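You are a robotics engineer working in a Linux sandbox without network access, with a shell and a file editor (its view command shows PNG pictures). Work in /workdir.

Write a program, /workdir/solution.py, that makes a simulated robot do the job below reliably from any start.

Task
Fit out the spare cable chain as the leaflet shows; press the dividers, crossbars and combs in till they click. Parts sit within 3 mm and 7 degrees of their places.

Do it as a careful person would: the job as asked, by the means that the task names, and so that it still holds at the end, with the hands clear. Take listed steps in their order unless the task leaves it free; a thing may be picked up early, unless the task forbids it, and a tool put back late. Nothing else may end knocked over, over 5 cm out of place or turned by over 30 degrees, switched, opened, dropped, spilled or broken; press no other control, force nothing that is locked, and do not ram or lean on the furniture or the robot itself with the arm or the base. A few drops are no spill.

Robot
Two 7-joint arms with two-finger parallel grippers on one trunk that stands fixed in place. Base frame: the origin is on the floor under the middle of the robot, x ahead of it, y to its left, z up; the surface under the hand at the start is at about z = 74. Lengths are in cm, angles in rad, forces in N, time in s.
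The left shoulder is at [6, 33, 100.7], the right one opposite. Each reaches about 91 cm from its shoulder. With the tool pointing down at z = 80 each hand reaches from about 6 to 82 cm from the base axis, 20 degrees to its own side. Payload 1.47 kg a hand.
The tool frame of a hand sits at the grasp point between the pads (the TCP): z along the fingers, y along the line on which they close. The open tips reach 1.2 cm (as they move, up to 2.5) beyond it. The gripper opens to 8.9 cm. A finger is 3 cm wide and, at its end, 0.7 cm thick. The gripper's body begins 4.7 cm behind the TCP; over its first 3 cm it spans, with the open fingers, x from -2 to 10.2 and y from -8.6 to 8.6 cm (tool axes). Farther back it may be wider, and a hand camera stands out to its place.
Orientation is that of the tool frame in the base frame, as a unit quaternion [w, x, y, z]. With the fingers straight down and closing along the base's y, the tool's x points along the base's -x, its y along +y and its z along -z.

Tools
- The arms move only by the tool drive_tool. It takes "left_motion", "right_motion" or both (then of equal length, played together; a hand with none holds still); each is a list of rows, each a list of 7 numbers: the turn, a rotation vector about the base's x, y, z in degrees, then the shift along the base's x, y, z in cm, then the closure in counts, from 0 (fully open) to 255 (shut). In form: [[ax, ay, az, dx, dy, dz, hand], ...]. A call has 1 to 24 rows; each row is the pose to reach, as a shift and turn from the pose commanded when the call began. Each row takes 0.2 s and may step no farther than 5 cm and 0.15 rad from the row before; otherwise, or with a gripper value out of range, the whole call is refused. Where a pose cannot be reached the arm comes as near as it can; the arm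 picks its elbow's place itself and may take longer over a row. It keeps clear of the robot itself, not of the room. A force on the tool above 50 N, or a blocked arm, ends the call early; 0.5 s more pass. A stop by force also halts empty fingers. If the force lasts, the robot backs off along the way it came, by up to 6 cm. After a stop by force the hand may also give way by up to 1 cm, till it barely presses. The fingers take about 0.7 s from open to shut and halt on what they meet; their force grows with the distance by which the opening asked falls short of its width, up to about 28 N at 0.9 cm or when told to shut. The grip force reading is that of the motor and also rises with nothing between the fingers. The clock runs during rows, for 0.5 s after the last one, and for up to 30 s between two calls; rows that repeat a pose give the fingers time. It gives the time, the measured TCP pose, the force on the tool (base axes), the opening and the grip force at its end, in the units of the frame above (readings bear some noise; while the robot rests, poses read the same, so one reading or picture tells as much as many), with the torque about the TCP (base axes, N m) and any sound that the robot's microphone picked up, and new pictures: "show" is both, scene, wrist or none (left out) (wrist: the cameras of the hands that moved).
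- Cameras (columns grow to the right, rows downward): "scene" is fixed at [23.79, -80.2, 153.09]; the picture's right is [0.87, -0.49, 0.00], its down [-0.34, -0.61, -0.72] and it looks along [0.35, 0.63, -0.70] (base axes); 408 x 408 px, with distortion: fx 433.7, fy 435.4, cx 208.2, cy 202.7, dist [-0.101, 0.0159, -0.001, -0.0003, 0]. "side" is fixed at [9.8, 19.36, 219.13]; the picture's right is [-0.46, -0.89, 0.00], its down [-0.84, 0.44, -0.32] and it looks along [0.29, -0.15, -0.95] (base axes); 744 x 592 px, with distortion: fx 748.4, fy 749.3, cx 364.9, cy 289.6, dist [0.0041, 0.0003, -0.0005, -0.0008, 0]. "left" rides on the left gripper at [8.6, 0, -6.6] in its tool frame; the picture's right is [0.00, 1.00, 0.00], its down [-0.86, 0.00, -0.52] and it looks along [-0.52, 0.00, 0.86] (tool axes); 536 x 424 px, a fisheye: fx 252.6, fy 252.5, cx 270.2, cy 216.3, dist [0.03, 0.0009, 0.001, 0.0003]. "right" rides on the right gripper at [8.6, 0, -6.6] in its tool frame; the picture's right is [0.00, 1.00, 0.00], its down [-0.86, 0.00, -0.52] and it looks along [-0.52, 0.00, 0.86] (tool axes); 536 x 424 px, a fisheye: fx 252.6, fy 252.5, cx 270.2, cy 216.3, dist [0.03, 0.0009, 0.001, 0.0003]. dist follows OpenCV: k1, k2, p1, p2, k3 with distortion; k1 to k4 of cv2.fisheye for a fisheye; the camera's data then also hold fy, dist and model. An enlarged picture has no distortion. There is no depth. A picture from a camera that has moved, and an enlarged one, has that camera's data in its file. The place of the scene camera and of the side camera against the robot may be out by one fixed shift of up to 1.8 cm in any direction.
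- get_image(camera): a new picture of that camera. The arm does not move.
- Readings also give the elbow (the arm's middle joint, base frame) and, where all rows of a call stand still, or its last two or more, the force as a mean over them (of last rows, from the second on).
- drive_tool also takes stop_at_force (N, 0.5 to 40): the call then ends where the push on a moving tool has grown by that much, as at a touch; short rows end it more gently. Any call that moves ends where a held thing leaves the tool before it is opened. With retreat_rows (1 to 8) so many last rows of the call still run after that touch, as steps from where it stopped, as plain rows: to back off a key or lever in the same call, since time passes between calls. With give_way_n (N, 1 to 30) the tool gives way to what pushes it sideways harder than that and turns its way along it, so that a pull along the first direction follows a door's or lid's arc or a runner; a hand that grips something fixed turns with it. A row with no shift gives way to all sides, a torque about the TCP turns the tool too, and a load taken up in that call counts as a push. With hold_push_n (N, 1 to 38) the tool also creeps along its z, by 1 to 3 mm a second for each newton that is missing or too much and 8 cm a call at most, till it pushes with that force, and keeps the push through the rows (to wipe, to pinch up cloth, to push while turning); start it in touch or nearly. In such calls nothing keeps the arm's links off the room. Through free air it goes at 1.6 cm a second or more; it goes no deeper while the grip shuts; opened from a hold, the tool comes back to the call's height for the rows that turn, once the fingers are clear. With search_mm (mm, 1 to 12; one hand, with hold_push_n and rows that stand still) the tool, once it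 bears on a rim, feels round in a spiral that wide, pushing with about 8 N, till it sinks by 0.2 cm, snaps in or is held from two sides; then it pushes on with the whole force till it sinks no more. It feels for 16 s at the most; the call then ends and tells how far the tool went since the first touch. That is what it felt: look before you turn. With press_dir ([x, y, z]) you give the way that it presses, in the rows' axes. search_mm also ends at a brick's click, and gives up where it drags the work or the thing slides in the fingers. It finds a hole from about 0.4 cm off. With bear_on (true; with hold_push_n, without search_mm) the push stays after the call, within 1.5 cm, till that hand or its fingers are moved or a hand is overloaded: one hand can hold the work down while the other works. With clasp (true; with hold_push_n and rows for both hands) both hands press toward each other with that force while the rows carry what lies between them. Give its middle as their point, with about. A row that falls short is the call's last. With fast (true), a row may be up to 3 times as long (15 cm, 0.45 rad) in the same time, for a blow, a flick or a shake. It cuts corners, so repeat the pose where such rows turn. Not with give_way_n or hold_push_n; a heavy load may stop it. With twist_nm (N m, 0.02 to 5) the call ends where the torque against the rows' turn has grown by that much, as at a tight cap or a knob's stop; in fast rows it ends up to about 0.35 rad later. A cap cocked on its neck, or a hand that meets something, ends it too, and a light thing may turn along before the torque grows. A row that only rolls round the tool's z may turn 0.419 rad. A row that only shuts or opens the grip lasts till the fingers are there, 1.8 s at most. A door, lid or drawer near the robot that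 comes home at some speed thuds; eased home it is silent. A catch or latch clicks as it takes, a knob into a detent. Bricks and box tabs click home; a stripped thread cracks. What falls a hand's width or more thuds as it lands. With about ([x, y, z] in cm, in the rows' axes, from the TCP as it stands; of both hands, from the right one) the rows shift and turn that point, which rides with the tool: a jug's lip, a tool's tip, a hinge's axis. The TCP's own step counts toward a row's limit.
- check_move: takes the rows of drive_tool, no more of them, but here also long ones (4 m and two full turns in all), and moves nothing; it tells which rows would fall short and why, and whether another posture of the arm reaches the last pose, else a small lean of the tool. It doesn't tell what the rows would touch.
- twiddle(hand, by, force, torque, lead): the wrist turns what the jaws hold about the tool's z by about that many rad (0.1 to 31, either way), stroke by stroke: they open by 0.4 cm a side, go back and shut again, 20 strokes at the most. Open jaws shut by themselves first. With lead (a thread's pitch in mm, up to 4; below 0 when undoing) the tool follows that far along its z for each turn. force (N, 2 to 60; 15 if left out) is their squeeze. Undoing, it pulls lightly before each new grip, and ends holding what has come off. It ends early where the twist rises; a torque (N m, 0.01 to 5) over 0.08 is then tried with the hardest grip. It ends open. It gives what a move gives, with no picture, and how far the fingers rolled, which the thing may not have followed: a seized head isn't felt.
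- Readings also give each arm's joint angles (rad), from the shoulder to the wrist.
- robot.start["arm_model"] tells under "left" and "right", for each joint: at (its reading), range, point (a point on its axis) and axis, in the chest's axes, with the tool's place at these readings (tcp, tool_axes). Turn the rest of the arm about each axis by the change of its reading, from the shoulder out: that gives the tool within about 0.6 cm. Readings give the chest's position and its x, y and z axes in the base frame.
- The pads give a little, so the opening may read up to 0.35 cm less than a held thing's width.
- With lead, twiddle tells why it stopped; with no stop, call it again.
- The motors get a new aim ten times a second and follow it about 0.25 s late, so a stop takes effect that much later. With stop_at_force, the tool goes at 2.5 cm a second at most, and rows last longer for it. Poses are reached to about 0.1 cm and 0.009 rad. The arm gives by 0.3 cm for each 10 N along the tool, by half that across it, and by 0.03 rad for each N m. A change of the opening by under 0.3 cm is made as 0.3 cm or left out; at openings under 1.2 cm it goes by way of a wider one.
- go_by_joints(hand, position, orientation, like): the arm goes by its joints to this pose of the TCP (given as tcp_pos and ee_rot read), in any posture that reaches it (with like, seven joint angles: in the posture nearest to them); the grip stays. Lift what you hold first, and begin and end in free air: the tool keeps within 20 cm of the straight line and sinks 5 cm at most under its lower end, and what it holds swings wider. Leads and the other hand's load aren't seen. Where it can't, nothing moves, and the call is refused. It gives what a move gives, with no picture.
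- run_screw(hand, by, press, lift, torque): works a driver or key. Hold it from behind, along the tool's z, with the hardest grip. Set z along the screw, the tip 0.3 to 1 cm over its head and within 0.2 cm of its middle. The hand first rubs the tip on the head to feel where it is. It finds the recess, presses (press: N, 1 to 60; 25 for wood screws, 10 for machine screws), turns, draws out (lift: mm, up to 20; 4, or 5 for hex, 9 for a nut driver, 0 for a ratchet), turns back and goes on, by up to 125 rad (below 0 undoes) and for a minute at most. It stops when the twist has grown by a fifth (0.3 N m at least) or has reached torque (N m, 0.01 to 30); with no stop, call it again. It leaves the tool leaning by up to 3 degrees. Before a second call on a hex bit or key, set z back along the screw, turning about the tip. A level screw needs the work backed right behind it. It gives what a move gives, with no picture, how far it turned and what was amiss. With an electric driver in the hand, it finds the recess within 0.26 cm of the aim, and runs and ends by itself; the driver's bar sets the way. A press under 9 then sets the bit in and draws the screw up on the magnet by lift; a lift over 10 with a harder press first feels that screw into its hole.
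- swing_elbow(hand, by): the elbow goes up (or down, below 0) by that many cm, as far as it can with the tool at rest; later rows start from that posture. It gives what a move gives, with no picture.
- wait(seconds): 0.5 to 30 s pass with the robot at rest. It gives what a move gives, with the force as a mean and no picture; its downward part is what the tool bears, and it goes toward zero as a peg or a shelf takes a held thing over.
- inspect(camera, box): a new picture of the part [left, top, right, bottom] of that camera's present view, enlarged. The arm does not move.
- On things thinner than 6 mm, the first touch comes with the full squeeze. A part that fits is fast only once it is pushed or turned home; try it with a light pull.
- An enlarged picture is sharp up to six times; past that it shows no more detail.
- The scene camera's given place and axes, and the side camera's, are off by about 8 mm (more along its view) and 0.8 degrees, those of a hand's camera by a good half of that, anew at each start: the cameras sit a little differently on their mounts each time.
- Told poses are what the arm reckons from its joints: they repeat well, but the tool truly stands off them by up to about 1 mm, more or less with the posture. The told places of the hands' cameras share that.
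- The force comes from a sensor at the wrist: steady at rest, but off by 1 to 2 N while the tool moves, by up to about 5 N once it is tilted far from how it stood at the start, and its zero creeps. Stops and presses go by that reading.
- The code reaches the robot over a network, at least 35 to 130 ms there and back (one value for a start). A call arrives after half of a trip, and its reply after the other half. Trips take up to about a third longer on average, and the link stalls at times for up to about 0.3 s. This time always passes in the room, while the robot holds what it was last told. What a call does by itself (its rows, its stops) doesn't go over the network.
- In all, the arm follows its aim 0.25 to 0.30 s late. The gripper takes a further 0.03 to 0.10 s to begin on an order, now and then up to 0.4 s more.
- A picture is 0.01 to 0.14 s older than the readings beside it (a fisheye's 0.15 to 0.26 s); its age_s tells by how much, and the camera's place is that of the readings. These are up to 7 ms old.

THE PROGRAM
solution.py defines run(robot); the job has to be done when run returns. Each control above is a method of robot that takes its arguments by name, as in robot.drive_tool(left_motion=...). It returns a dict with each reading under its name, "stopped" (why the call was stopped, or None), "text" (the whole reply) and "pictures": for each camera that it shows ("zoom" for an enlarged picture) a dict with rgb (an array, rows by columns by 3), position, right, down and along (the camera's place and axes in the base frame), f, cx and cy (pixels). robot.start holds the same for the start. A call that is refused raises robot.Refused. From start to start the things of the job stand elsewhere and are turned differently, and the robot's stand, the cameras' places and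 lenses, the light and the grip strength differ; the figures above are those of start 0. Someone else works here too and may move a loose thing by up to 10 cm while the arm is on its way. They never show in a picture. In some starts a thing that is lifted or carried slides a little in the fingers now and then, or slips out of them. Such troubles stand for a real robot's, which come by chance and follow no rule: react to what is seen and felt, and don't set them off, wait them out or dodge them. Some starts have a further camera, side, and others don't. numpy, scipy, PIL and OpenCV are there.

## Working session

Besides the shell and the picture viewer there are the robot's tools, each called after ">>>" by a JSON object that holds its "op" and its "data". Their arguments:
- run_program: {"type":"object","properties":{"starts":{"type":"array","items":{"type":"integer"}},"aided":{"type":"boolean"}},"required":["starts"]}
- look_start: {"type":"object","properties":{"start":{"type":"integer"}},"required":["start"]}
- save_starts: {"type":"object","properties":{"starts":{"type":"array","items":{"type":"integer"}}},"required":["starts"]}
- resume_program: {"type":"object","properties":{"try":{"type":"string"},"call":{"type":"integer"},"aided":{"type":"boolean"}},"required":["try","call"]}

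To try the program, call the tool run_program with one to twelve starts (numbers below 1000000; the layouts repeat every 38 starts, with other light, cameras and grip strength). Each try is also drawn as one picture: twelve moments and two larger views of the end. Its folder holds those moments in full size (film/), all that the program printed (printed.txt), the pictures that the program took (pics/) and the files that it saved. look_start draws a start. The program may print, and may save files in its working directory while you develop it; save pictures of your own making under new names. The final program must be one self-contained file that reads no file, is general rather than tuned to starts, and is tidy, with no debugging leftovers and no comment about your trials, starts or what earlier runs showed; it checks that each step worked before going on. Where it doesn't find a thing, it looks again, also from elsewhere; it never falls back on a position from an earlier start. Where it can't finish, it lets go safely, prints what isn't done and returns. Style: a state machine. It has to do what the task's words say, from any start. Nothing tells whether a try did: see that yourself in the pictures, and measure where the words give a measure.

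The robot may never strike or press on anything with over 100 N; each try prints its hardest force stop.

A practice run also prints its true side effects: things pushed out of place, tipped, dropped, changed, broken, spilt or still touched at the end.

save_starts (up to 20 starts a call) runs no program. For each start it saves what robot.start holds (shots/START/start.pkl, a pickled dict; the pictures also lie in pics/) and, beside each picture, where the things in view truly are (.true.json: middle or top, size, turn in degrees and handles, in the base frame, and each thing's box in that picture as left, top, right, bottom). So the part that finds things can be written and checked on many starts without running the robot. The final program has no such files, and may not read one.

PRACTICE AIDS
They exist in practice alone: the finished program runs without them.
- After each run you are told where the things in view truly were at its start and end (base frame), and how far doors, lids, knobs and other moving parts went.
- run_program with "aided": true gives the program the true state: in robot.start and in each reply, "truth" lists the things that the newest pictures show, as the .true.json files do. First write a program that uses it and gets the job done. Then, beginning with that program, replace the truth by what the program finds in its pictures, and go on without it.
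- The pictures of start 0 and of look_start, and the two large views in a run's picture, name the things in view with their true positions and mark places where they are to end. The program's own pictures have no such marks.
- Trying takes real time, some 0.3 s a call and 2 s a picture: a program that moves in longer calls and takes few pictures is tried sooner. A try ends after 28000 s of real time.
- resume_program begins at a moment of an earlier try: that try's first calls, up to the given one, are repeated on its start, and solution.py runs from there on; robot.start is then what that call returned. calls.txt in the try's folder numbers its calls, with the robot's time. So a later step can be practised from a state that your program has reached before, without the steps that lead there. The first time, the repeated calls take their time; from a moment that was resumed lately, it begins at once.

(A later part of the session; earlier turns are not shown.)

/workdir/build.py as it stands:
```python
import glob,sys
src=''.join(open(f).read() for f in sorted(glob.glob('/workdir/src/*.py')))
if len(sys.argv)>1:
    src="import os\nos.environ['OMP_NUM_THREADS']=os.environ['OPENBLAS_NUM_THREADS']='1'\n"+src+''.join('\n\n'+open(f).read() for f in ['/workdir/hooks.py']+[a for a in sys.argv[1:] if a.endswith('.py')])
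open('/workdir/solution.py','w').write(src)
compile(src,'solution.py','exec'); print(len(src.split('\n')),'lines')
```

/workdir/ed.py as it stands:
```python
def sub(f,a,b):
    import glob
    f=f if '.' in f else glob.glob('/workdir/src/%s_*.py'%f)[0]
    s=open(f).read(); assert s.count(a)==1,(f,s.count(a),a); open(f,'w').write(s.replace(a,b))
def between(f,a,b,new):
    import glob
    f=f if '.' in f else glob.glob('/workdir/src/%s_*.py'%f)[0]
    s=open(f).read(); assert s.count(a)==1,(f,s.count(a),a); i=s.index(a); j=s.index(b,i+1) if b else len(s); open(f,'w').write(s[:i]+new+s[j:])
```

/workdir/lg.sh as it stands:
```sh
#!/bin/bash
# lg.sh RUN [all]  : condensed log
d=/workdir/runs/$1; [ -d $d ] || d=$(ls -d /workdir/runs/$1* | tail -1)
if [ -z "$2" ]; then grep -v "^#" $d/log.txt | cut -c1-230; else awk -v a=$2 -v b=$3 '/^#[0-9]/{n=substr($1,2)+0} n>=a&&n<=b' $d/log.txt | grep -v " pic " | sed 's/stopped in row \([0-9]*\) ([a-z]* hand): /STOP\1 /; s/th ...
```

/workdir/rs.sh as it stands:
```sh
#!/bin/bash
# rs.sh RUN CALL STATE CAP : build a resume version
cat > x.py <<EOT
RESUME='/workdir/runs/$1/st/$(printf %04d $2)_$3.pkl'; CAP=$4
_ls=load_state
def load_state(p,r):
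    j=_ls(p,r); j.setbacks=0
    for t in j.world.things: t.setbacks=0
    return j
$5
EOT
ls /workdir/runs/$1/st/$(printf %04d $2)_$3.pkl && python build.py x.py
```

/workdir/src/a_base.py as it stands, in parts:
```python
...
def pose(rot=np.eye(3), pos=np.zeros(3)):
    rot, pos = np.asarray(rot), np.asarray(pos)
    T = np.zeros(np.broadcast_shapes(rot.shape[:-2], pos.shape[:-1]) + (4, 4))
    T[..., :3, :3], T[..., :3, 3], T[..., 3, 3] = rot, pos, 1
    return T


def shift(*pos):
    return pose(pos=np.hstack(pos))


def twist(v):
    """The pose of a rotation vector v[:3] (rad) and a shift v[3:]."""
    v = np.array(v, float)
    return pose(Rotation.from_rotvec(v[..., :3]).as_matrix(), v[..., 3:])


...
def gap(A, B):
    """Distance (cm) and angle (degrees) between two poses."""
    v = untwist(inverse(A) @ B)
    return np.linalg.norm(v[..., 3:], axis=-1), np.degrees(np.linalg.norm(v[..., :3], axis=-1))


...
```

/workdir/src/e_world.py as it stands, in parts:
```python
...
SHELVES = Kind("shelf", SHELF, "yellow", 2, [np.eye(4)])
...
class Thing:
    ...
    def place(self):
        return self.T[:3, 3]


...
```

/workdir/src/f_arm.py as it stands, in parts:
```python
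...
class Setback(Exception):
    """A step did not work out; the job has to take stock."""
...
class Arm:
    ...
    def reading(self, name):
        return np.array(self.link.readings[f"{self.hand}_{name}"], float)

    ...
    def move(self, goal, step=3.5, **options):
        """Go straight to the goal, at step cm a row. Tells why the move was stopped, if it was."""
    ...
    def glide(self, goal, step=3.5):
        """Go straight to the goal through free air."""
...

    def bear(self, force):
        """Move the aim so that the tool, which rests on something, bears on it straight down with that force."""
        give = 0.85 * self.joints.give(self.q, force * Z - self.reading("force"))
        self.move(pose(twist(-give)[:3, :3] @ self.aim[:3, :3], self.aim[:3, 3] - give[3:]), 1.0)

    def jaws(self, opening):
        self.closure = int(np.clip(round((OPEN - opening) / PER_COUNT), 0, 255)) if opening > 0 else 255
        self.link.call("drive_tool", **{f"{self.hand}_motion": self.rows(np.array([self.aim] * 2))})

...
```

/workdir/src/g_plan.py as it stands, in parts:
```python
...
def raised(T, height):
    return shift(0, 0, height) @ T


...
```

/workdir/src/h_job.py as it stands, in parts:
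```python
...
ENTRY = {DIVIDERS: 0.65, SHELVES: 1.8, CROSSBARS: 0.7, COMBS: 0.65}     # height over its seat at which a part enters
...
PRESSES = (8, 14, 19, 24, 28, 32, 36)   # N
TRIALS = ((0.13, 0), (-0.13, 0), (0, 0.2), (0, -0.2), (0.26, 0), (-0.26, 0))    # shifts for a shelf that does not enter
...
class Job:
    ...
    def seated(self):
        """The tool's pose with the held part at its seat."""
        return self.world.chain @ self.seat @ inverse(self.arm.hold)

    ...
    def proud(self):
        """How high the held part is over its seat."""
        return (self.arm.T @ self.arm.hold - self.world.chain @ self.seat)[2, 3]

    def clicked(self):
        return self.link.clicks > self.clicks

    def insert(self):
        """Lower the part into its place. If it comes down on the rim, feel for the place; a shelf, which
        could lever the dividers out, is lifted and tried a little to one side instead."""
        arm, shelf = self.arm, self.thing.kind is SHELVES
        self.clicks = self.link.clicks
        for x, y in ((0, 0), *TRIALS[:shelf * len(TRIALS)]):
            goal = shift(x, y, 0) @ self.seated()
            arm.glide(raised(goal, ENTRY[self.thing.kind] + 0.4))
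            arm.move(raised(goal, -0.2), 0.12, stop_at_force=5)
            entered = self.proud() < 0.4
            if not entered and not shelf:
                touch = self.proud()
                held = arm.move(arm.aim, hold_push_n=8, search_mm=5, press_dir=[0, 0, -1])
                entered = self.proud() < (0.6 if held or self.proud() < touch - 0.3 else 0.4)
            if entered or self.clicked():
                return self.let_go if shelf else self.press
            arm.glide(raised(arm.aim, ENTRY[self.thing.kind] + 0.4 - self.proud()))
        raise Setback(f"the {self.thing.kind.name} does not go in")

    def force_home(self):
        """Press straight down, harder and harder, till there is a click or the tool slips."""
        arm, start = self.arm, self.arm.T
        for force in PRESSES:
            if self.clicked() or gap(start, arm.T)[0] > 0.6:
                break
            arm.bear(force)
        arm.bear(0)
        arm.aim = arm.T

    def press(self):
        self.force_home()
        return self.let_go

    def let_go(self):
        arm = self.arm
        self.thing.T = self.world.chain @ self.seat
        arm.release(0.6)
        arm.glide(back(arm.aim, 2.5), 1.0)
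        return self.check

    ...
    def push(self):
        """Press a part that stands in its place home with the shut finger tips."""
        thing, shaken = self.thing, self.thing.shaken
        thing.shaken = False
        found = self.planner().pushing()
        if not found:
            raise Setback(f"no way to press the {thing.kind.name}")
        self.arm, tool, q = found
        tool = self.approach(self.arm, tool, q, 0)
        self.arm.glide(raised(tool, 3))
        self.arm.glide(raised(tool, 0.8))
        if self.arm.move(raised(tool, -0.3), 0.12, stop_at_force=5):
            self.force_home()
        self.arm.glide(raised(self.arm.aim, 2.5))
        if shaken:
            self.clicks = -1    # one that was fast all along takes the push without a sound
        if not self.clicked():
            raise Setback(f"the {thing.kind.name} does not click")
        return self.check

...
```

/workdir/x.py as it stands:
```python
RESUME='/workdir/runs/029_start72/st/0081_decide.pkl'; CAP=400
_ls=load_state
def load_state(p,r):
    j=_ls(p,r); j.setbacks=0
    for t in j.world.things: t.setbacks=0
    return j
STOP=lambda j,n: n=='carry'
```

View /workdir/v/a.png

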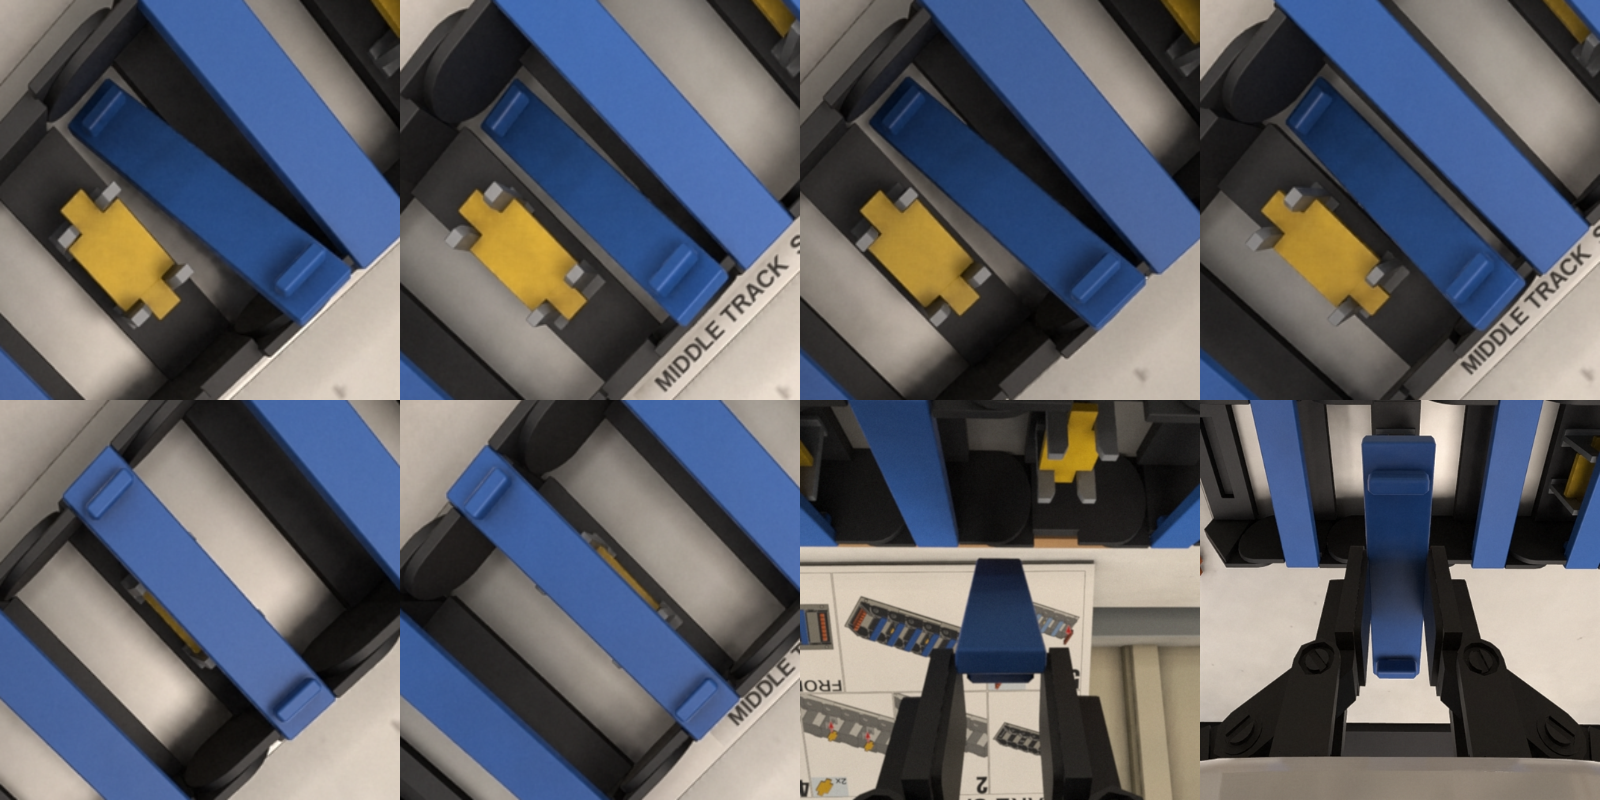

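```bash
cd /workdir && ./lg.sh 036_start37 1049 1066 | cut -c1-150;  ./lg.sh 036_start37 985 1003 | cut -c1-150; ./lg.sh 036_start35 | grep -v "refit\|verify" | awk '/XDROP/{n++} n>=4' | cut -c1-200
```

```text
    verify 0.91 n190 d[-0.09 -0.01  0.06] r[ 0.  -0.5  0.1] truth-d [-0.    0.01  0.66] tilt 180 (0.1s)
== push crossbar call 1049 cpu 100 setbacks 3.25
#1050 1312 go_by l 0  [56.48, 6.18, 91.24] F [0.1, -0.1, 0.8] w 2.79 0.1 
#1051 1314 drive l 2  [56.49, 6.19, 91.23] F [0.1, -0.4, 0.4] w 0.0 22.4 
#1052 1314 drive l 1  [56.5, 6.19, 91.23] F [0.1, -0.2, 0.5] w 0.0 22.1 
    verify 0.84 n223 d[-0.08  0.07 -0.01] r[-0.5 -0.1  0. ] truth-d [-0.01 -0.07  0.73] tilt 180 (0.0s)
#1055 1317 drive l 2  [56.36, 6.35, 85.19] F [0.0, -0.2, 0.4] w 0.0 22.6 
#1056 1318 drive l 1  [56.45, 6.26, 83.05] F [-0.3, -0.3, 0.7] w 0.0 23.1 
#1057 1320 drive l 10 {sf: 5} [56.43, 6.28, 82.27] F [0.0, -0.1, 1.3] w 0.0 22.0 STOP10 force
#1058 1321 drive l 1  [56.36, 6.35, 82.28] F [1.2, -0.7, 5.9] w 0.0 22.2 
#1059 1322 drive l 1  [56.23, 6.41, 82.25] F [0.5, -0.6, 9.7] w 0.0 21.6 
#1060 1323 drive l 1  [56.23, 6.41, 82.26] F [2.8, -2.0, 15.3] w 0.0 22.5 
#1061 1323 drive l 1  [56.22, 6.41, 82.25] F [4.1, -1.5, 18.4] w 0.0 22.3 
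#1062 1324 drive l 1  [56.23, 6.41, 82.25] F [2.9, -1.6, 23.9] w 0.0 22.0 
#1063 1325 drive l 1  [56.23, 6.41, 82.25] F [4.3, -2.9, 27.0] w 0.0 22.1 
#1064 1326 drive l 1  [56.24, 6.41, 82.25] F [3.8, -2.2, 31.6] w 0.0 21.9 
#1065 1327 drive l 3  [56.31, 6.34, 82.27] F [0.0, -0.4, 1.1] w 0.0 22.8 STOP3 the force on the tool passed its limit at 50 N (the readings are from a
#1066 1328 drive l 1  [56.34, 6.28, 84.84] F [0.0, -0.4, 0.5] w 0.0 22.3  stops so far: 1, the hardest at 50 N
!! push: the crossbar does not click
== recover crossbar call 1066 cpu 100 setbacks 4.25
    verify 0.90 n190 d[0.04 0.01 0.01] r[-0.  -0.4  0.1]  (0.1s)
== push crossbar call 985 cpu 97 setbacks 2.25
#986 1243 go_by l 0  [56.47, 6.23, 91.24] F [0.0, -0.7, 0.5] w 2.88 0.1 
#987 1244 drive l 2  [56.47, 6.24, 91.25] F [0.1, -0.6, 0.6] w 0.0 22.6 
#988 1245 drive l 1  [56.47, 6.24, 91.25] F [-0.2, -0.5, 0.5] w 0.0 22.3 
    verify 0.86 n222 d[ 0.02  0.06 -0.06] r[-0.7  0.1  0.1]  (0.0s)
#991 1248 drive l 2  [56.53, 6.33, 85.22] F [-0.1, -0.2, 0.6] w 0.0 22.6 
#992 1248 drive l 1  [56.54, 6.29, 83.01] F [0.2, -0.8, 0.8] w 0.0 22.5 
#993 1251 drive l 10 {sf: 5} [56.52, 6.24, 82.27] F [-0.2, -0.4, 1.2] w 0.0 22.9 STOP10 force
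#994 1252 drive l 1  [56.37, 6.35, 82.28] F [0.5, -0.5, 5.0] w 0.0 22.0 
#995 1253 drive l 1  [56.37, 6.36, 82.27] F [2.0, -1.1, 11.0] w 0.0 22.1 
#996 1253 drive l 1  [56.36, 6.35, 82.27] F [3.8, -2.3, 13.5] w 0.0 22.2 
#997 1254 drive l 1  [56.35, 6.36, 82.27] F [4.6, -3.3, 18.2] w 0.0 21.2 
#998 1255 drive l 1  [56.35, 6.35, 82.26] F [6.2, -3.3, 22.4] w 0.0 22.7 
#999 1256 drive l 1  [56.35, 6.36, 82.26] F [3.2, -1.8, 27.3] w 0.0 22.2 
#1000 1257 drive l 1  [56.36, 6.35, 82.26] F [5.5, -1.8, 30.2] w 0.0 22.0 
#1001 1258 drive l 3  [56.57, 6.22, 82.29] F [-3.2, 0.9, 12.4] w 0.0 22.2 
#1002 1259 drive l 1  [56.45, 6.28, 84.14] F [-0.1, -0.3, 0.8] w 0.0 23.0 
#1003 1260 drive l 1  [56.55, 6.28, 84.79] F [-0.1, -0.4, 0.8] w 0.0 22.3 
!! push: the crossbar does not click
== recover crossbar call 1003 cpu 98 setbacks 3.25
!! XDROP ('comb', 0) align
!! align: let go for practice
== recover comb call 1010 cpu 109 setbacks 1
== locate comb call 1012 cpu 109 setbacks 1
    relocate True 0.85 d[ 0.07  5.37 -6.56] r[ -1.6 109.2 113.6] at [59.85 28.61 74.6 ] tilt 90 truth-d [ 0.05 -0.01  0.  ] tilt 90 (1.3s)
== locate comb call 1019 cpu 110 setbacks 1.25
    relocate True 0.81 d[ 0.01 -0.03 -0.  ] r[ 0.  -0.  -0.2] at [59.86 28.58 74.6 ] tilt 90 truth-d [0.04 0.02 0.  ] tilt 90 (0.6s)
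== decide comb call 1027 cpu 111 setbacks 1.25
    pick left pass pinch1 cost 4.9 gap 0.8 tilt 0 bite 0.63 (1.3s)
== pick comb call 1027 cpu 113 setbacks 1.25
== measure comb call 1037 cpu 113 setbacks 1.25
    see 0.85 n263 d[-0.01 -0.02  0.09] r[ 0.1 -0.   0.2] hold [3.51 0.   2.13] truth-d [-0.02  0.01  0.03] tilt 90 (0.1s)
== hand_over comb call 1039 cpu 113 setbacks 1.25
    see 0.83 n264 d[-0.01 -0.03  0.1 ] r[ 0.1 -0.   0.1] hold [3.51 0.   2.13] truth-d [-0.06 -0.    0.03] tilt 69 (0.1s)
== measure comb call 1054 cpu 113 setbacks 1.25
    see 0.82 n205 d[0.02 0.   0.01] r[ 0.1 -0.   0. ] hold [0.02 0.   2.81] truth-d [-0.05 -0.02  0.1 ] tilt 69 (0.1s)
== carry comb call 1056 cpu 113 setbacks 1.25
== align comb call 1058 cpu 114 setbacks 1.25
    see 0.92 n208 d[ 0.04 -0.    0.01] r[-0.1 -0.1  0. ] hold [ 0.04 -0.    2.81] truth-d [0.02 0.1  0.19] tilt 0 (0.1s)
== insert comb call 1065 cpu 114 setbacks 1.25
== press comb call 1067 cpu 114 setbacks 1.25
== let_go comb call 1073 cpu 114 setbacks 1.25
== check comb call 1076 cpu 114 setbacks 1.25
== choose comb call 1079 cpu 114 setbacks 0
== locate comb call 1079 cpu 114 setbacks 0
    relocate True 0.79 d[ 0.04 -0.02  0.01] r[-0.  0. -0.] at [71.38 11.53 74.6 ] tilt 90 truth-d [0.02 0.07 0.  ] tilt 90 (0.4s)
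== decide comb call 1089 cpu 115 setbacks 0
    pick None (0.0s)
    nudge ('cost 30.8', 'left', array([0., 3.]), 'tilt 10', 'moves', array([-0.2,  2.5]), 'turn 4') (0.9s)
== nudge comb call 1089 cpu 116 setbacks 0
== locate comb call 1101 cpu 116 setbacks 0.5
    relocate True 0.80 d[ 0.27  0.38 -0.  ] r[ 0.  -0.  -2.6] at [71.46 14.66 74.6 ] tilt 90 truth-d [0.04 0.04 0.  ] tilt 90 (0.8s)
== decide comb call 1109 cpu 117 setbacks 0.5
    pick None (0.0s)
    nudge ('cost 4.3', 'left', array([0., 8.]), 'tilt 2', 'moves', array([1.1, 7.3]), 'turn 22') (1.0s)
== nudge comb call 1109 cpu 118 setbacks 0.5
== locate comb call 1121 cpu 118 setbacks 1.0
    relocate True 0.80 d[-0.29  0.02  0.  ] r[ 0.  -0.   4.6] at [71.46 16.53 74.6 ] tilt 90 truth-d [ 0.04 -0.03  0.  ] tilt 90 (0.8s)
== decide comb call 1129 cpu 119 setbacks 1.0
    pick None (0.0s)
    nudge ('cost 13.8', 'left', array([0., 4.]), 'tilt 2', 'moves', array([0.5, 3.1]), 'turn 11') (0.9s)
== nudge comb call 1129 cpu 120 setbacks 1.0
== locate comb call 1142 cpu 120 setbacks 1.5
    relocate True 0.82 d[-0.21  0.17 -0.01] r[-0.1  0.   6.9] at [71.8  19.99 74.59] tilt 90 truth-d [-0.    0.01  0.01] tilt 90 (0.8s)
== decide comb call 1150 cpu 121 setbacks 1.5
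    pick left pass pinch1 cost 8.6 gap 0.8 tilt 0 bite 0.50 (0.7s)
== pick comb call 1150 cpu 122 setbacks 1.5
== measure comb call 1162 cpu 122 setbacks 1.5
    see 0.92 n223 d[-0.   -0.01  0.  ] r[-0.  -0.1  0.3] hold [-3.43 -0.01  2.2 ] truth-d [-0.01  0.01  0.04] tilt 90 (0.1s)
== hand_over comb call 1164 cpu 122 setbacks 1.5
    see 0.88 n219 d[-0.   -0.01 -0.  ] r[-0.  -0.   0.4] hold [-3.43 -0.01  2.2 ] truth-d [-0.01 -0.01 -0.04] tilt 42 (0.1s)
== measure comb call 1179 cpu 122 setbacks 1.5
    see 0.88 n152 d[ 0.   -0.01 -0.  ] r[-0.1 -0.  -0. ] hold [ 0.45 -0.01  2.55] truth-d [-0.09 -0.    0.11] tilt 42 (0.1s)
== carry comb call 1181 cpu 122 setbacks 1.5
== align comb call 1185 cpu 123 setbacks 1.5
    see 0.89 n153 d[ 0.01 -0.01  0.01] r[-0.1 -0.  -0.1] hold [ 0.46 -0.01  2.56] truth-d [-0.07  0.1   0.33] tilt 0 (0.1s)
== insert comb call 1192 cpu 123 setbacks 1.5
== press comb call 1194 cpu 123 setbacks 1.5
== let_go comb call 1202 cpu 123 setbacks 1.5
== check comb call 1204 cpu 123 setbacks 1.5
== push comb call 1207 cpu 123 setbacks 1.5
!! push: the comb does not click
== recover comb call 1228 cpu 123 setbacks 2.5
== locate comb call 1231 cpu 123 setbacks 2.5
    relocate True 0.84 d[-0.01  4.14 -1.73] r[-93.3   0.4  -0.3] at [61.32 27.6  74.71] tilt 93 truth-d [-0.02  0.   -0.01] tilt 94 (1.2s)
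== locate comb call 1238 cpu 125 setbacks 2.75
    relocate True 0.81 d[-0.03 -0.   -0.01] r[ 0.2 -0.  -0.1] at [61.29 27.6  74.7 ] tilt 93 truth-d [0.01 0.   0.  ] tilt 94 (0.6s)
== decide comb call 1245 cpu 125 setbacks 2.75
    pick None (0.0s)
    nudge ('cost 2.9', 'left', array([-8.,  0.]), 'tilt 9', 'moves', array([-7.4, -0.4]), 'turn 10') (2.0s)
== nudge comb call 1245 cpu 127 setbacks 2.75
== locate comb call 1257 cpu 128 setbacks 3.25
    relocate True 0.81 d[ 0.16  0.31 -0.18] r[-0.7 -0.1 -9.5] at [53.81 27.48 74.72] tilt 94 truth-d [-0.01  0.02 -0.02] tilt 94 (1.3s)
== decide comb call 1265 cpu 129 setbacks 3.25
    pick right pass pinch2 cost 6.9 gap 1.3 tilt 45 bite 0.63 (1.8s)
== pick comb call 1265 cpu 131 setbacks 3.25
== measure comb call 1276 cpu 131 setbacks 3.25
    see 0.93 n297 d[-0.13  0.02  0.34] r[-0.   0.1  0.2] hold [1.88 0.3  5.55] truth-d [-0.13  0.04  0.34] tilt 94 (0.2s)
== hand_over comb call 1278 cpu 131 setbacks 3.25
    see 0.85 n297 d[-0.01  0.   -0.01] r[ 0.2  0.  -0.1] hold [1.87 0.3  5.54] truth-d [-0.11  0.01  0.08] tilt 49 (0.1s)
== measure comb call 1294 cpu 132 setbacks 3.25
    see 0.88 n193 d[-0.02 -0.   -0.02] r[0. 0. 0.] hold [-0.02 -0.    1.69] truth-d [-0.05  0.01  0.08] tilt 49 (0.1s)
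== carry comb call 1296 cpu 132 setbacks 3.25
== align comb call 1297 cpu 132 setbacks 3.25
    see 0.91 n192 d[-0.02 -0.   -0.02] r[0. 0. 0.] hold [-0.02 -0.    1.68] truth-d [0.02 0.01 0.01] tilt 0 (0.1s)
== insert comb call 1304 cpu 132 setbacks 3.25
== press comb call 1306 cpu 132 setbacks 3.25
== let_go comb call 1311 cpu 132 setbacks 3.25
== check comb call 1314 cpu 132 setbacks 3.25
== choose comb call 1317 cpu 132 setbacks 0
== finish  call 1317 cpu 132 setbacks 0
END cpu 132 calls 1319 pics 248 clicks 11
```

```bash
cd /workdir && ./lg.sh 036_start35 1181 1231 | cut -c1-190
```

```text
    see 0.88 n152 d[ 0.   -0.01 -0.  ] r[-0.1 -0.  -0. ] hold [ 0.45 -0.01  2.55] truth-d [-0.09 -0.    0.11] tilt 42 (0.1s)
== carry comb call 1181 cpu 122 setbacks 1.5
#1182 1484 go_by r 0  [56.71, 8.96, 93.05] F [0.2, 0.1, 1.2] w 1.2 28.0 
#- go_by_joints REFUSED go_by_joints was refused: it found no way there; nothing moved
#1183 1485 go_by r 0  [55.96, 5.29, 92.79] F [0.3, 0.1, 1.4] w 1.2 27.7 
#- go_by_joints REFUSED go_by_joints was refused: it found no way there; nothing moved
#1184 1487 go_by r 0  [53.5, 5.14, 94.8] F [0.3, -0.2, 0.8] w 1.2 28.1 
#1185 1489 go_by r 0  [58.83, 21.9, 88.92] F [0.2, -0.9, 0.5] w 1.2 27.7 
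== align comb call 1185 cpu 123 setbacks 1.5
#1186 1490 drive r 2  [60.58, 23.74, 86.5] F [0.1, -0.9, 0.5] w 1.2 28.1 
    refit_chain True 0.65 n299 moved [-0.26 -0.14 -0.02] now [61.19  4.82 73.98] r[-0.  0. -0.] (0.1s)
    see 0.89 n153 d[ 0.01 -0.01  0.01] r[-0.1 -0.  -0.1] hold [ 0.46 -0.01  2.56] truth-d [-0.07  0.1   0.33] tilt 0 (0.1s)
#1190 1493 drive r 2  [60.33, 23.59, 81.96] F [0.3, -1.1, 0.4] w 1.2 27.2 
    refit_chain True 0.68 n244 moved [ 0.13 -0.11  0.02] now [61.3   4.71 74.  ] r[-0.   0.  -0.1] (0.1s)
== insert comb call 1192 cpu 123 setbacks 1.5
#1193 1495 drive r 1  [60.46, 23.46, 79.91] F [0.2, -0.8, 0.2] w 1.2 28.0 
#1194 1498 drive r 11 {sf: 5} [60.5, 23.51, 79.23] F [0.7, -1.3, 1.7] w 1.2 28.0 STOP11 force
== press comb call 1194 cpu 123 setbacks 1.5
#1195 1499 drive r 1  [60.42, 23.38, 79.24] F [0.1, -0.3, 6.6] w 1.2 27.9 
#1196 1499 drive r 1  [60.4, 23.34, 79.24] F [3.0, 1.9, 11.7] w 1.2 27.4 
#1197 1500 drive r 1  [60.39, 23.33, 79.23] F [2.8, 2.4, 16.7] w 1.2 27.8 
#1198 1501 drive r 1  [60.39, 23.33, 79.23] F [1.8, 1.8, 22.3] w 1.2 28.1 
#1199 1502 drive r 1  [60.39, 23.31, 79.23] F [1.5, 1.1, 26.0] w 1.2 28.1 
#1200 1503 drive r 1  [60.34, 23.27, 79.2] F [0.2, -1.3, 2.0] w 1.2 27.6 STOP1 the arm was blocked stops so far: 1
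#1201 1505 drive r 4  [60.33, 23.27, 79.18] F [-0.2, -1.3, 2.5] w 1.2 27.4 STOP4 the arm was blocked stops so far: 2
#1202 1506 drive r 1  [60.45, 23.26, 79.34] F [0.4, -0.9, 0.7] w 1.2 28.5  stops so far: 2
== let_go comb call 1202 cpu 123 setbacks 1.5
#1203 1507 drive r 2  [60.45, 23.27, 79.36] F [0.4, -0.9, 1.0] w 1.85 0.0  stops so far: 2
#1204 1508 drive r 3  [59.16, 23.31, 81.5] F [0.4, -0.7, 0.9] w 1.85 0.0  stops so far: 2
== check comb call 1204 cpu 123 setbacks 1.5
#1205 1509 drive r 2  [59.24, 23.25, 86.46] F [0.6, -1.0, 0.4] w 1.85 0.0  stops so far: 2
#1206 wait stops so far: 2
    verify 0.80 n165 d[ 0.21 -0.19  0.22] r[-0.1 -0.5 -0.3] truth-d [-0.25  0.13  0.44] tilt 0 (0.1s)
== push comb call 1207 cpu 123 setbacks 1.5
#1208 1511 drive r 1  [58.26, 22.36, 89.2] F [0.2, -0.7, 1.5] w 1.85 0.1  stops so far: 2
#1209 1512 drive r 1  [58.22, 22.25, 88.83] F [0.2, -1.0, 1.1] w 1.85 0.1  stops so far: 2
#1210 1515 go_by r 0  [35.94, -40.03, 99.94] F [0.2, -0.3, 1.1] w 1.85 0.1  stops so far: 2
#1211 1518 go_by l 0  [61.34, 23.45, 89.83] F [-0.3, 0.3, -0.1] w 4.8 0.1  stops so far: 2
#1212 1519 drive l 2  [61.31, 23.49, 89.84] F [-0.4, 0.2, -0.2] w 0.0 21.7  stops so far: 2
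#1213 1520 drive l 1  [61.31, 23.48, 89.84] F [-0.4, 0.2, -0.1] w 0.0 21.9  stops so far: 2
#1214 wait stops so far: 2
    verify 0.52 n282 d[-0.01  0.23  0.06] r[-0.2 -0.2 -0.1] truth-d [-0.03 -0.29  0.6 ] tilt 0 (0.0s)
#1216 1523 drive l 2  [61.3, 23.64, 83.85] F [-0.2, 0.3, 0.0] w 0.0 22.1  stops so far: 2
#1217 1524 drive l 1  [61.32, 23.7, 81.63] F [-0.2, 0.3, -0.1] w 0.0 22.7  stops so far: 2
#1218 1526 drive l 10 {sf: 5} [61.35, 23.69, 81.43] F [-0.2, 0.4, 0.2] w 0.0 21.4 STOP4 force stops so far: 2
#1219 1526 drive l 1  [61.21, 23.72, 81.43] F [1.0, 0.2, 5.0] w 0.0 21.7  stops so far: 2
#1220 1527 drive l 1  [61.21, 23.69, 81.43] F [2.0, 0.1, 9.9] w 0.0 22.2  stops so far: 2
#1221 1528 drive l 1  [61.16, 23.72, 81.42] F [4.3, -0.4, 13.9] w 0.0 22.3  stops so far: 2
#1222 1529 drive l 1  [61.17, 23.76, 81.42] F [5.1, -1.1, 18.7] w 0.0 21.8  stops so far: 2
#1223 1530 drive l 1  [61.17, 23.77, 81.42] F [5.2, -0.5, 22.4] w 0.0 21.7  stops so far: 2
#1224 1530 drive l 1  [61.16, 23.79, 81.42] F [3.8, -0.5, 27.0] w 0.0 22.0  stops so far: 2
#1225 1531 drive l 1  [61.17, 23.8, 81.42] F [4.6, -0.9, 30.9] w 0.0 22.1  stops so far: 2
#1226 1532 drive l 3  [61.48, 23.8, 81.41] F [-2.3, 0.8, 11.6] w 0.0 22.0  stops so far: 2
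#1227 1533 drive l 1  [61.19, 23.89, 83.15] F [-0.2, -0.3, -0.1] w 0.0 22.1  stops so far: 2
#1228 1534 drive l 1  [61.47, 23.77, 83.96] F [-0.1, 0.3, -0.2] w 0.0 22.5  stops so far: 2
!! push: the comb does not click
== recover comb call 1228 cpu 123 setbacks 2.5
#1229 1536 drive l 4  [61.52, 23.82, 86.81] F [-0.2, 0.2, -0.1] w 0.0 22.2  stops so far: 2
#1230 1537 drive l 1  [61.38, 23.77, 86.97] F [-0.1, 0.3, -0.1] w 0.0 22.3  stops so far: 2
#1231 1538 drive l 1  [61.43, 23.74, 89.07] F [-0.3, 0.5, -0.1] w 0.0 21.3  stops so far: 2
== locate comb call 1231 cpu 123 setbacks 2.5
```

```bash
cd /workdir && python - <<'E'
from ed import *
between('f','    def bear(self','    def jaws(self','''    def bear(self, force):
        """Move the aim so that the tool, which rests on something, bears on it straight down with that
        force. Tells why the move was stopped, if it was."""
        give = 0.85 * self.joints.give(self.q, force * Z - self.reading("force"))
        return self.move(pose(twist(-give)[:3, :3] @ self.aim[:3, :3], self.aim[:3, 3] - give[3:]))

''')
between('h','''        arm, start = self.arm, self.arm.T
        for force in PRESSES:''','''    def let_go(self''','''        arm, start = self.arm, self.arm.T
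        for force in PRESSES:
            if self.clicked() or gap(start, arm.T)[0] > 0.6 or arm.bear(force):
                break
        arm.move(arm.T)

    def press(self):
        """Press the held part home. If it does not give at all, it may stand on the rim after all."""
        touch = self.proud()
        self.force_home()
        if not self.clicked() and self.proud() > touch - 0.3:
            self.feel()
            self.force_home()
        return self.let_go

''')
sub('h','''                held = arm.move(arm.aim, hold_push_n=8, search_mm=5, press_dir=[0, 0, -1])
                entered = self.proud() < (0.6 if held or''','''                entered = self.feel() and self.proud() < 0.6 or self.proud() < (0.6 if''')
E
grep -n "entered" src/h_job.py
```

```text
373:            entered = self.proud() < 0.4
374:            if not entered and not shelf:
376:                entered = self.feel() and self.proud() < 0.6 or self.proud() < (0.6 if self.proud() < touch - 0.3 else 0.4)
377:            if entered or self.clicked():
```

```bash
cd /workdir && python - <<'E'
from ed import *
between('h','''    def insert(self):''','''    def force_home(self''','''    def feel(self):
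        """Feel for the place with the held part. Tells whether it sank in or is held from two sides."""
        touch = self.proud()
        held = self.arm.move(self.arm.aim, hold_push_n=8, search_mm=5, press_dir=[0, 0, -1])
        return self.proud() < (0.6 if held or self.proud() < touch - 0.3 else 0.4)

    def insert(self):
        """Lower the part into its place. If it comes down on the rim, feel for the place; a shelf, which
        could lever the dividers out, is lifted and tried a little to one side instead."""
        arm, shelf = self.arm, self.thing.kind is SHELVES
        self.clicks = self.link.clicks
        for x, y in ((0, 0), *TRIALS[:shelf * len(TRIALS)]):
            goal = shift(x, y, 0) @ self.seated()
            arm.glide(raised(goal, ENTRY[self.thing.kind] + 0.4))
            arm.move(raised(goal, -0.2), 0.12, stop_at_force=5)
            if self.proud() < 0.4 or (not shelf and self.feel()) or self.clicked():
                return self.let_go if shelf else self.press
            arm.glide(raised(arm.aim, ENTRY[self.thing.kind] + 0.4 - self.proud()))
        raise Setback(f"the {self.thing.kind.name} does not go in")

''')
sub('h','''        if self.arm.move(raised(tool, -0.3), 0.12, stop_at_force=5):
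            self.force_home()
''','''        if self.arm.move(raised(tool, -0.3), 0.12, stop_at_force=5) and (self.arm.T - tool)[2, 3] < 0.5:
            self.force_home()
''')
E
./rs.sh 036_start37 1049 push 1070 "STOP=lambda j,n: n=='recover'"
```

```text
/workdir/runs/036_start37/st/1049_push.pkl
2518 lines
```

>>> {"op": "resume_program", "data": {"try": "036_start37", "call": 1049, "aided": true}}

```text
start 37: the program ran to its end; ended at 1327 s after 17 calls; force stops 0; side effects: none; picture: runs/037_start37/film.png
truly, at the start (base frame, cm): chain shelf middle [69.4, -26.1, 76.1], turned -73.0 degrees; chain shelf middle [71.3, -32.4, 76.1], turned -73.0 degrees; chain divider middle [55.8, -12.4, 75.6], turned -142.0 degrees; chain divider middle [43.9, 7.4, 74.4], turned -166.0 degrees; chain divider middle [34.4, -4.7, 74.4], turned -138.0 degrees; chain divider middle [44.5, -19.3, 74.4], turned -22.0 degrees; chain crossbar middle [44.4, 35.5, 74.7], turned -164.0 degrees; chain crossbar middle [79.1, 28.2, 74.7], turned 7.0 degrees; chain crossbar middle [65.1, 30.8, 74.7], turned 10.0 degrees; chain crossbar middle [36.1, 14.4, 74.7], turned 4.0 degrees; chain crossbar middle [76.0, 43.5, 74.7], turned -23.0 degrees; tie comb middle [49.2, 25.2, 74.6], turned -87.0 degrees; tie comb middle [55.8, 9.7, 75.8], turned -29.0 degrees
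truly, at the end (base frame, cm): chain shelf middle [56.5, -6.2, 77.4], turned 90.0 degrees; chain shelf middle [56.6, 6.2, 77.4], turned 90.0 degrees; chain divider middle [54.7, 6.2, 76.8], turned -90.0 degrees; chain divider middle [54.7, -6.2, 76.8], turned 90.0 degrees; chain divider middle [58.3, 6.2, 76.8], turned -90.0 degrees; chain divider middle [58.3, -6.2, 76.8], turned -90.0 degrees; chain crossbar middle [56.5, 12.4, 79.1], turned -90.0 degrees; chain crossbar middle [56.5, -6.2, 79.1], turned 90.0 degrees; chain crossbar middle [56.5, 0.0, 79.1], turned 90.0 degrees; chain crossbar middle [56.5, -12.4, 79.1], turned -90.0 degrees; chain crossbar middle [56.6, 6.2, 79.8], turned 90.0 degrees; tie comb middle [49.2, 25.2, 74.6], turned -87.0 degrees; tie comb middle [38.0, -29.9, 74.6], turned 0.0 degrees; comb holder middle [71.0, 0.0, 74.8], turned -90.0 degrees; cable chain leaflet middle [91.5, -7.6, 87.3], turned -88.0 degrees; divider holder middle [63.8, -31.2, 74.9], turned -73.0 degrees
push: the crossbar does not click
Not done: 1 x crossbar
Not done: 2 x comb
```

```bash
cd /workdir && ./lg.sh 037 1049 1080 | cut -c1-190; ./rs.sh 036_start35 1192 insert 1300 "STOP=lambda j,n: n=='choose'"
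```

```text
#1050 1312 go_by l 0  [56.51, 6.21, 91.22] F [-0.1, -0.6, 0.5] w 2.88 0.0 
#1051 1313 drive l 2  [56.51, 6.21, 91.22] F [-0.1, -0.6, 0.4] w 0.0 23.1 
#1052 1314 drive l 1  [56.51, 6.21, 91.22] F [-0.3, -0.4, 0.3] w 0.0 22.8 
    verify 0.87 n221 d[ 0.19  0.06 -0.06] r[-0.6 -0.1 -0. ] truth-d [ 0.03 -0.05  0.78] tilt 180 (0.1s)
#1055 1316 drive l 2  [56.62, 6.26, 85.15] F [-0.2, -0.2, 0.5] w 0.0 22.7 
#1056 1317 drive l 1  [56.61, 6.28, 82.94] F [0.3, -0.6, 0.3] w 0.0 22.6 
#1057 1320 drive l 10 {sf: 5} [56.71, 6.27, 82.28] F [0.1, -0.3, 1.2] w 0.0 21.9 STOP10 force
#1058 1320 drive l 1  [56.56, 6.34, 82.28] F [0.7, -0.8, 5.2] w 0.0 21.8 
#1059 1321 drive l 1  [56.48, 6.35, 82.28] F [2.2, 0.0, 8.8] w 0.0 22.1 
#1060 1322 drive l 1  [56.48, 6.36, 82.28] F [3.2, -3.1, 14.6] w 0.0 21.9 
#1061 1323 drive l 1  [56.48, 6.36, 82.27] F [3.6, -1.0, 20.3] w 0.0 21.5 
#1062 1324 drive l 1  [56.49, 6.36, 82.27] F [3.3, -3.0, 24.6] w 0.0 22.0 
#1063 1325 drive l 1  [56.48, 6.36, 82.27] F [3.2, -1.6, 27.0] w 0.0 21.5 
#1064 1325 drive l 1  [56.49, 6.36, 82.27] F [5.6, -3.0, 29.3] w 0.0 21.6 
#1065 1326 drive l 1  [56.44, 6.38, 82.28] F [-0.1, -0.5, 0.6] w 0.0 22.4 
#1066 1327 drive l 1  [56.46, 6.37, 84.71] F [0.2, -0.3, 0.2] w 0.0 22.7 
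!! push: the crossbar does not click
== recover crossbar call 1066 cpu 1 setbacks 1
STOPPED
!! Not done: 1 x crossbar
!! Not done: 2 x comb
END cpu 1 calls 1066 pics 1 clicks 8
/workdir/runs/036_start35/st/1192_insert.pkl
2518 lines
```

>>> {"op": "resume_program", "data": {"try": "036_start35", "call": 1192, "aided": true}}

```text
start 35: the program ran to its end; ended at 1651 s after 111 calls; force stops 1, the hardest at 50 N; side effects: chain comb0 is still touched; picture: runs/038_start35/film.png
truly, at the start (base frame, cm): chain shelf middle [73.0, -24.5, 76.1], turned -86.0 degrees; chain shelf middle [73.5, -31.1, 76.1], turned -86.0 degrees; chain divider middle [50.5, -41.1, 74.4], turned -42.0 degrees; chain divider middle [53.9, -29.2, 74.4], turned -22.0 degrees; chain divider middle [58.4, -41.0, 74.4], turned -118.0 degrees; chain divider middle [51.5, -7.2, 74.4], turned -78.0 degrees; chain crossbar middle [53.5, 32.8, 74.7], turned -88.0 degrees; chain crossbar middle [40.5, 15.2, 74.7], turned -97.0 degrees; chain crossbar middle [53.5, 47.8, 74.7], turned -174.0 degrees; chain crossbar middle [68.5, 38.5, 74.7], turned 178.0 degrees; chain crossbar middle [76.1, 35.0, 74.7], turned 176.0 degrees; tie comb middle [71.4, 11.6, 74.6], turned -4.0 degrees; tie comb middle [62.9, -14.7, 75.8], turned -70.0 degrees
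truly, at the end (base frame, cm): chain shelf middle [61.1, 20.6, 74.6], turned -95.0 degrees; chain shelf middle [61.5, -1.2, 77.4], turned 90.0 degrees; chain divider middle [64.8, 11.2, 76.7], turned -89.0 degrees; chain divider middle [59.7, -1.2, 76.8], turned 90.0 degrees; chain divider middle [59.7, 11.2, 76.9], turned 90.0 degrees; chain divider middle [63.3, -1.2, 76.8], turned -90.0 degrees; chain crossbar middle [61.5, 11.2, 79.2], turned -90.0 degrees; chain crossbar middle [61.5, -7.4, 79.2], turned -90.0 degrees; chain crossbar middle [61.0, 12.9, 75.6], turned -166.0 degrees; chain crossbar middle [61.5, 5.0, 79.1], turned 90.0 degrees; chain crossbar middle [61.5, -1.2, 79.1], turned 90.0 degrees; tie comb middle [51.9, 0.1, 92.1], turned -108.0 degrees; tie comb middle [63.5, -17.1, 75.4], turned -90.0 degrees; comb holder middle [76.0, 5.0, 74.8], turned -90.0 degrees; divider holder middle [66.5, -28.3, 74.9], turned -86.0 degrees; cable chain leaflet middle [92.0, -5.9, 87.3], turned -92.0 degrees
push: the comb does not lie as it did
Not done: 1 x comb
```

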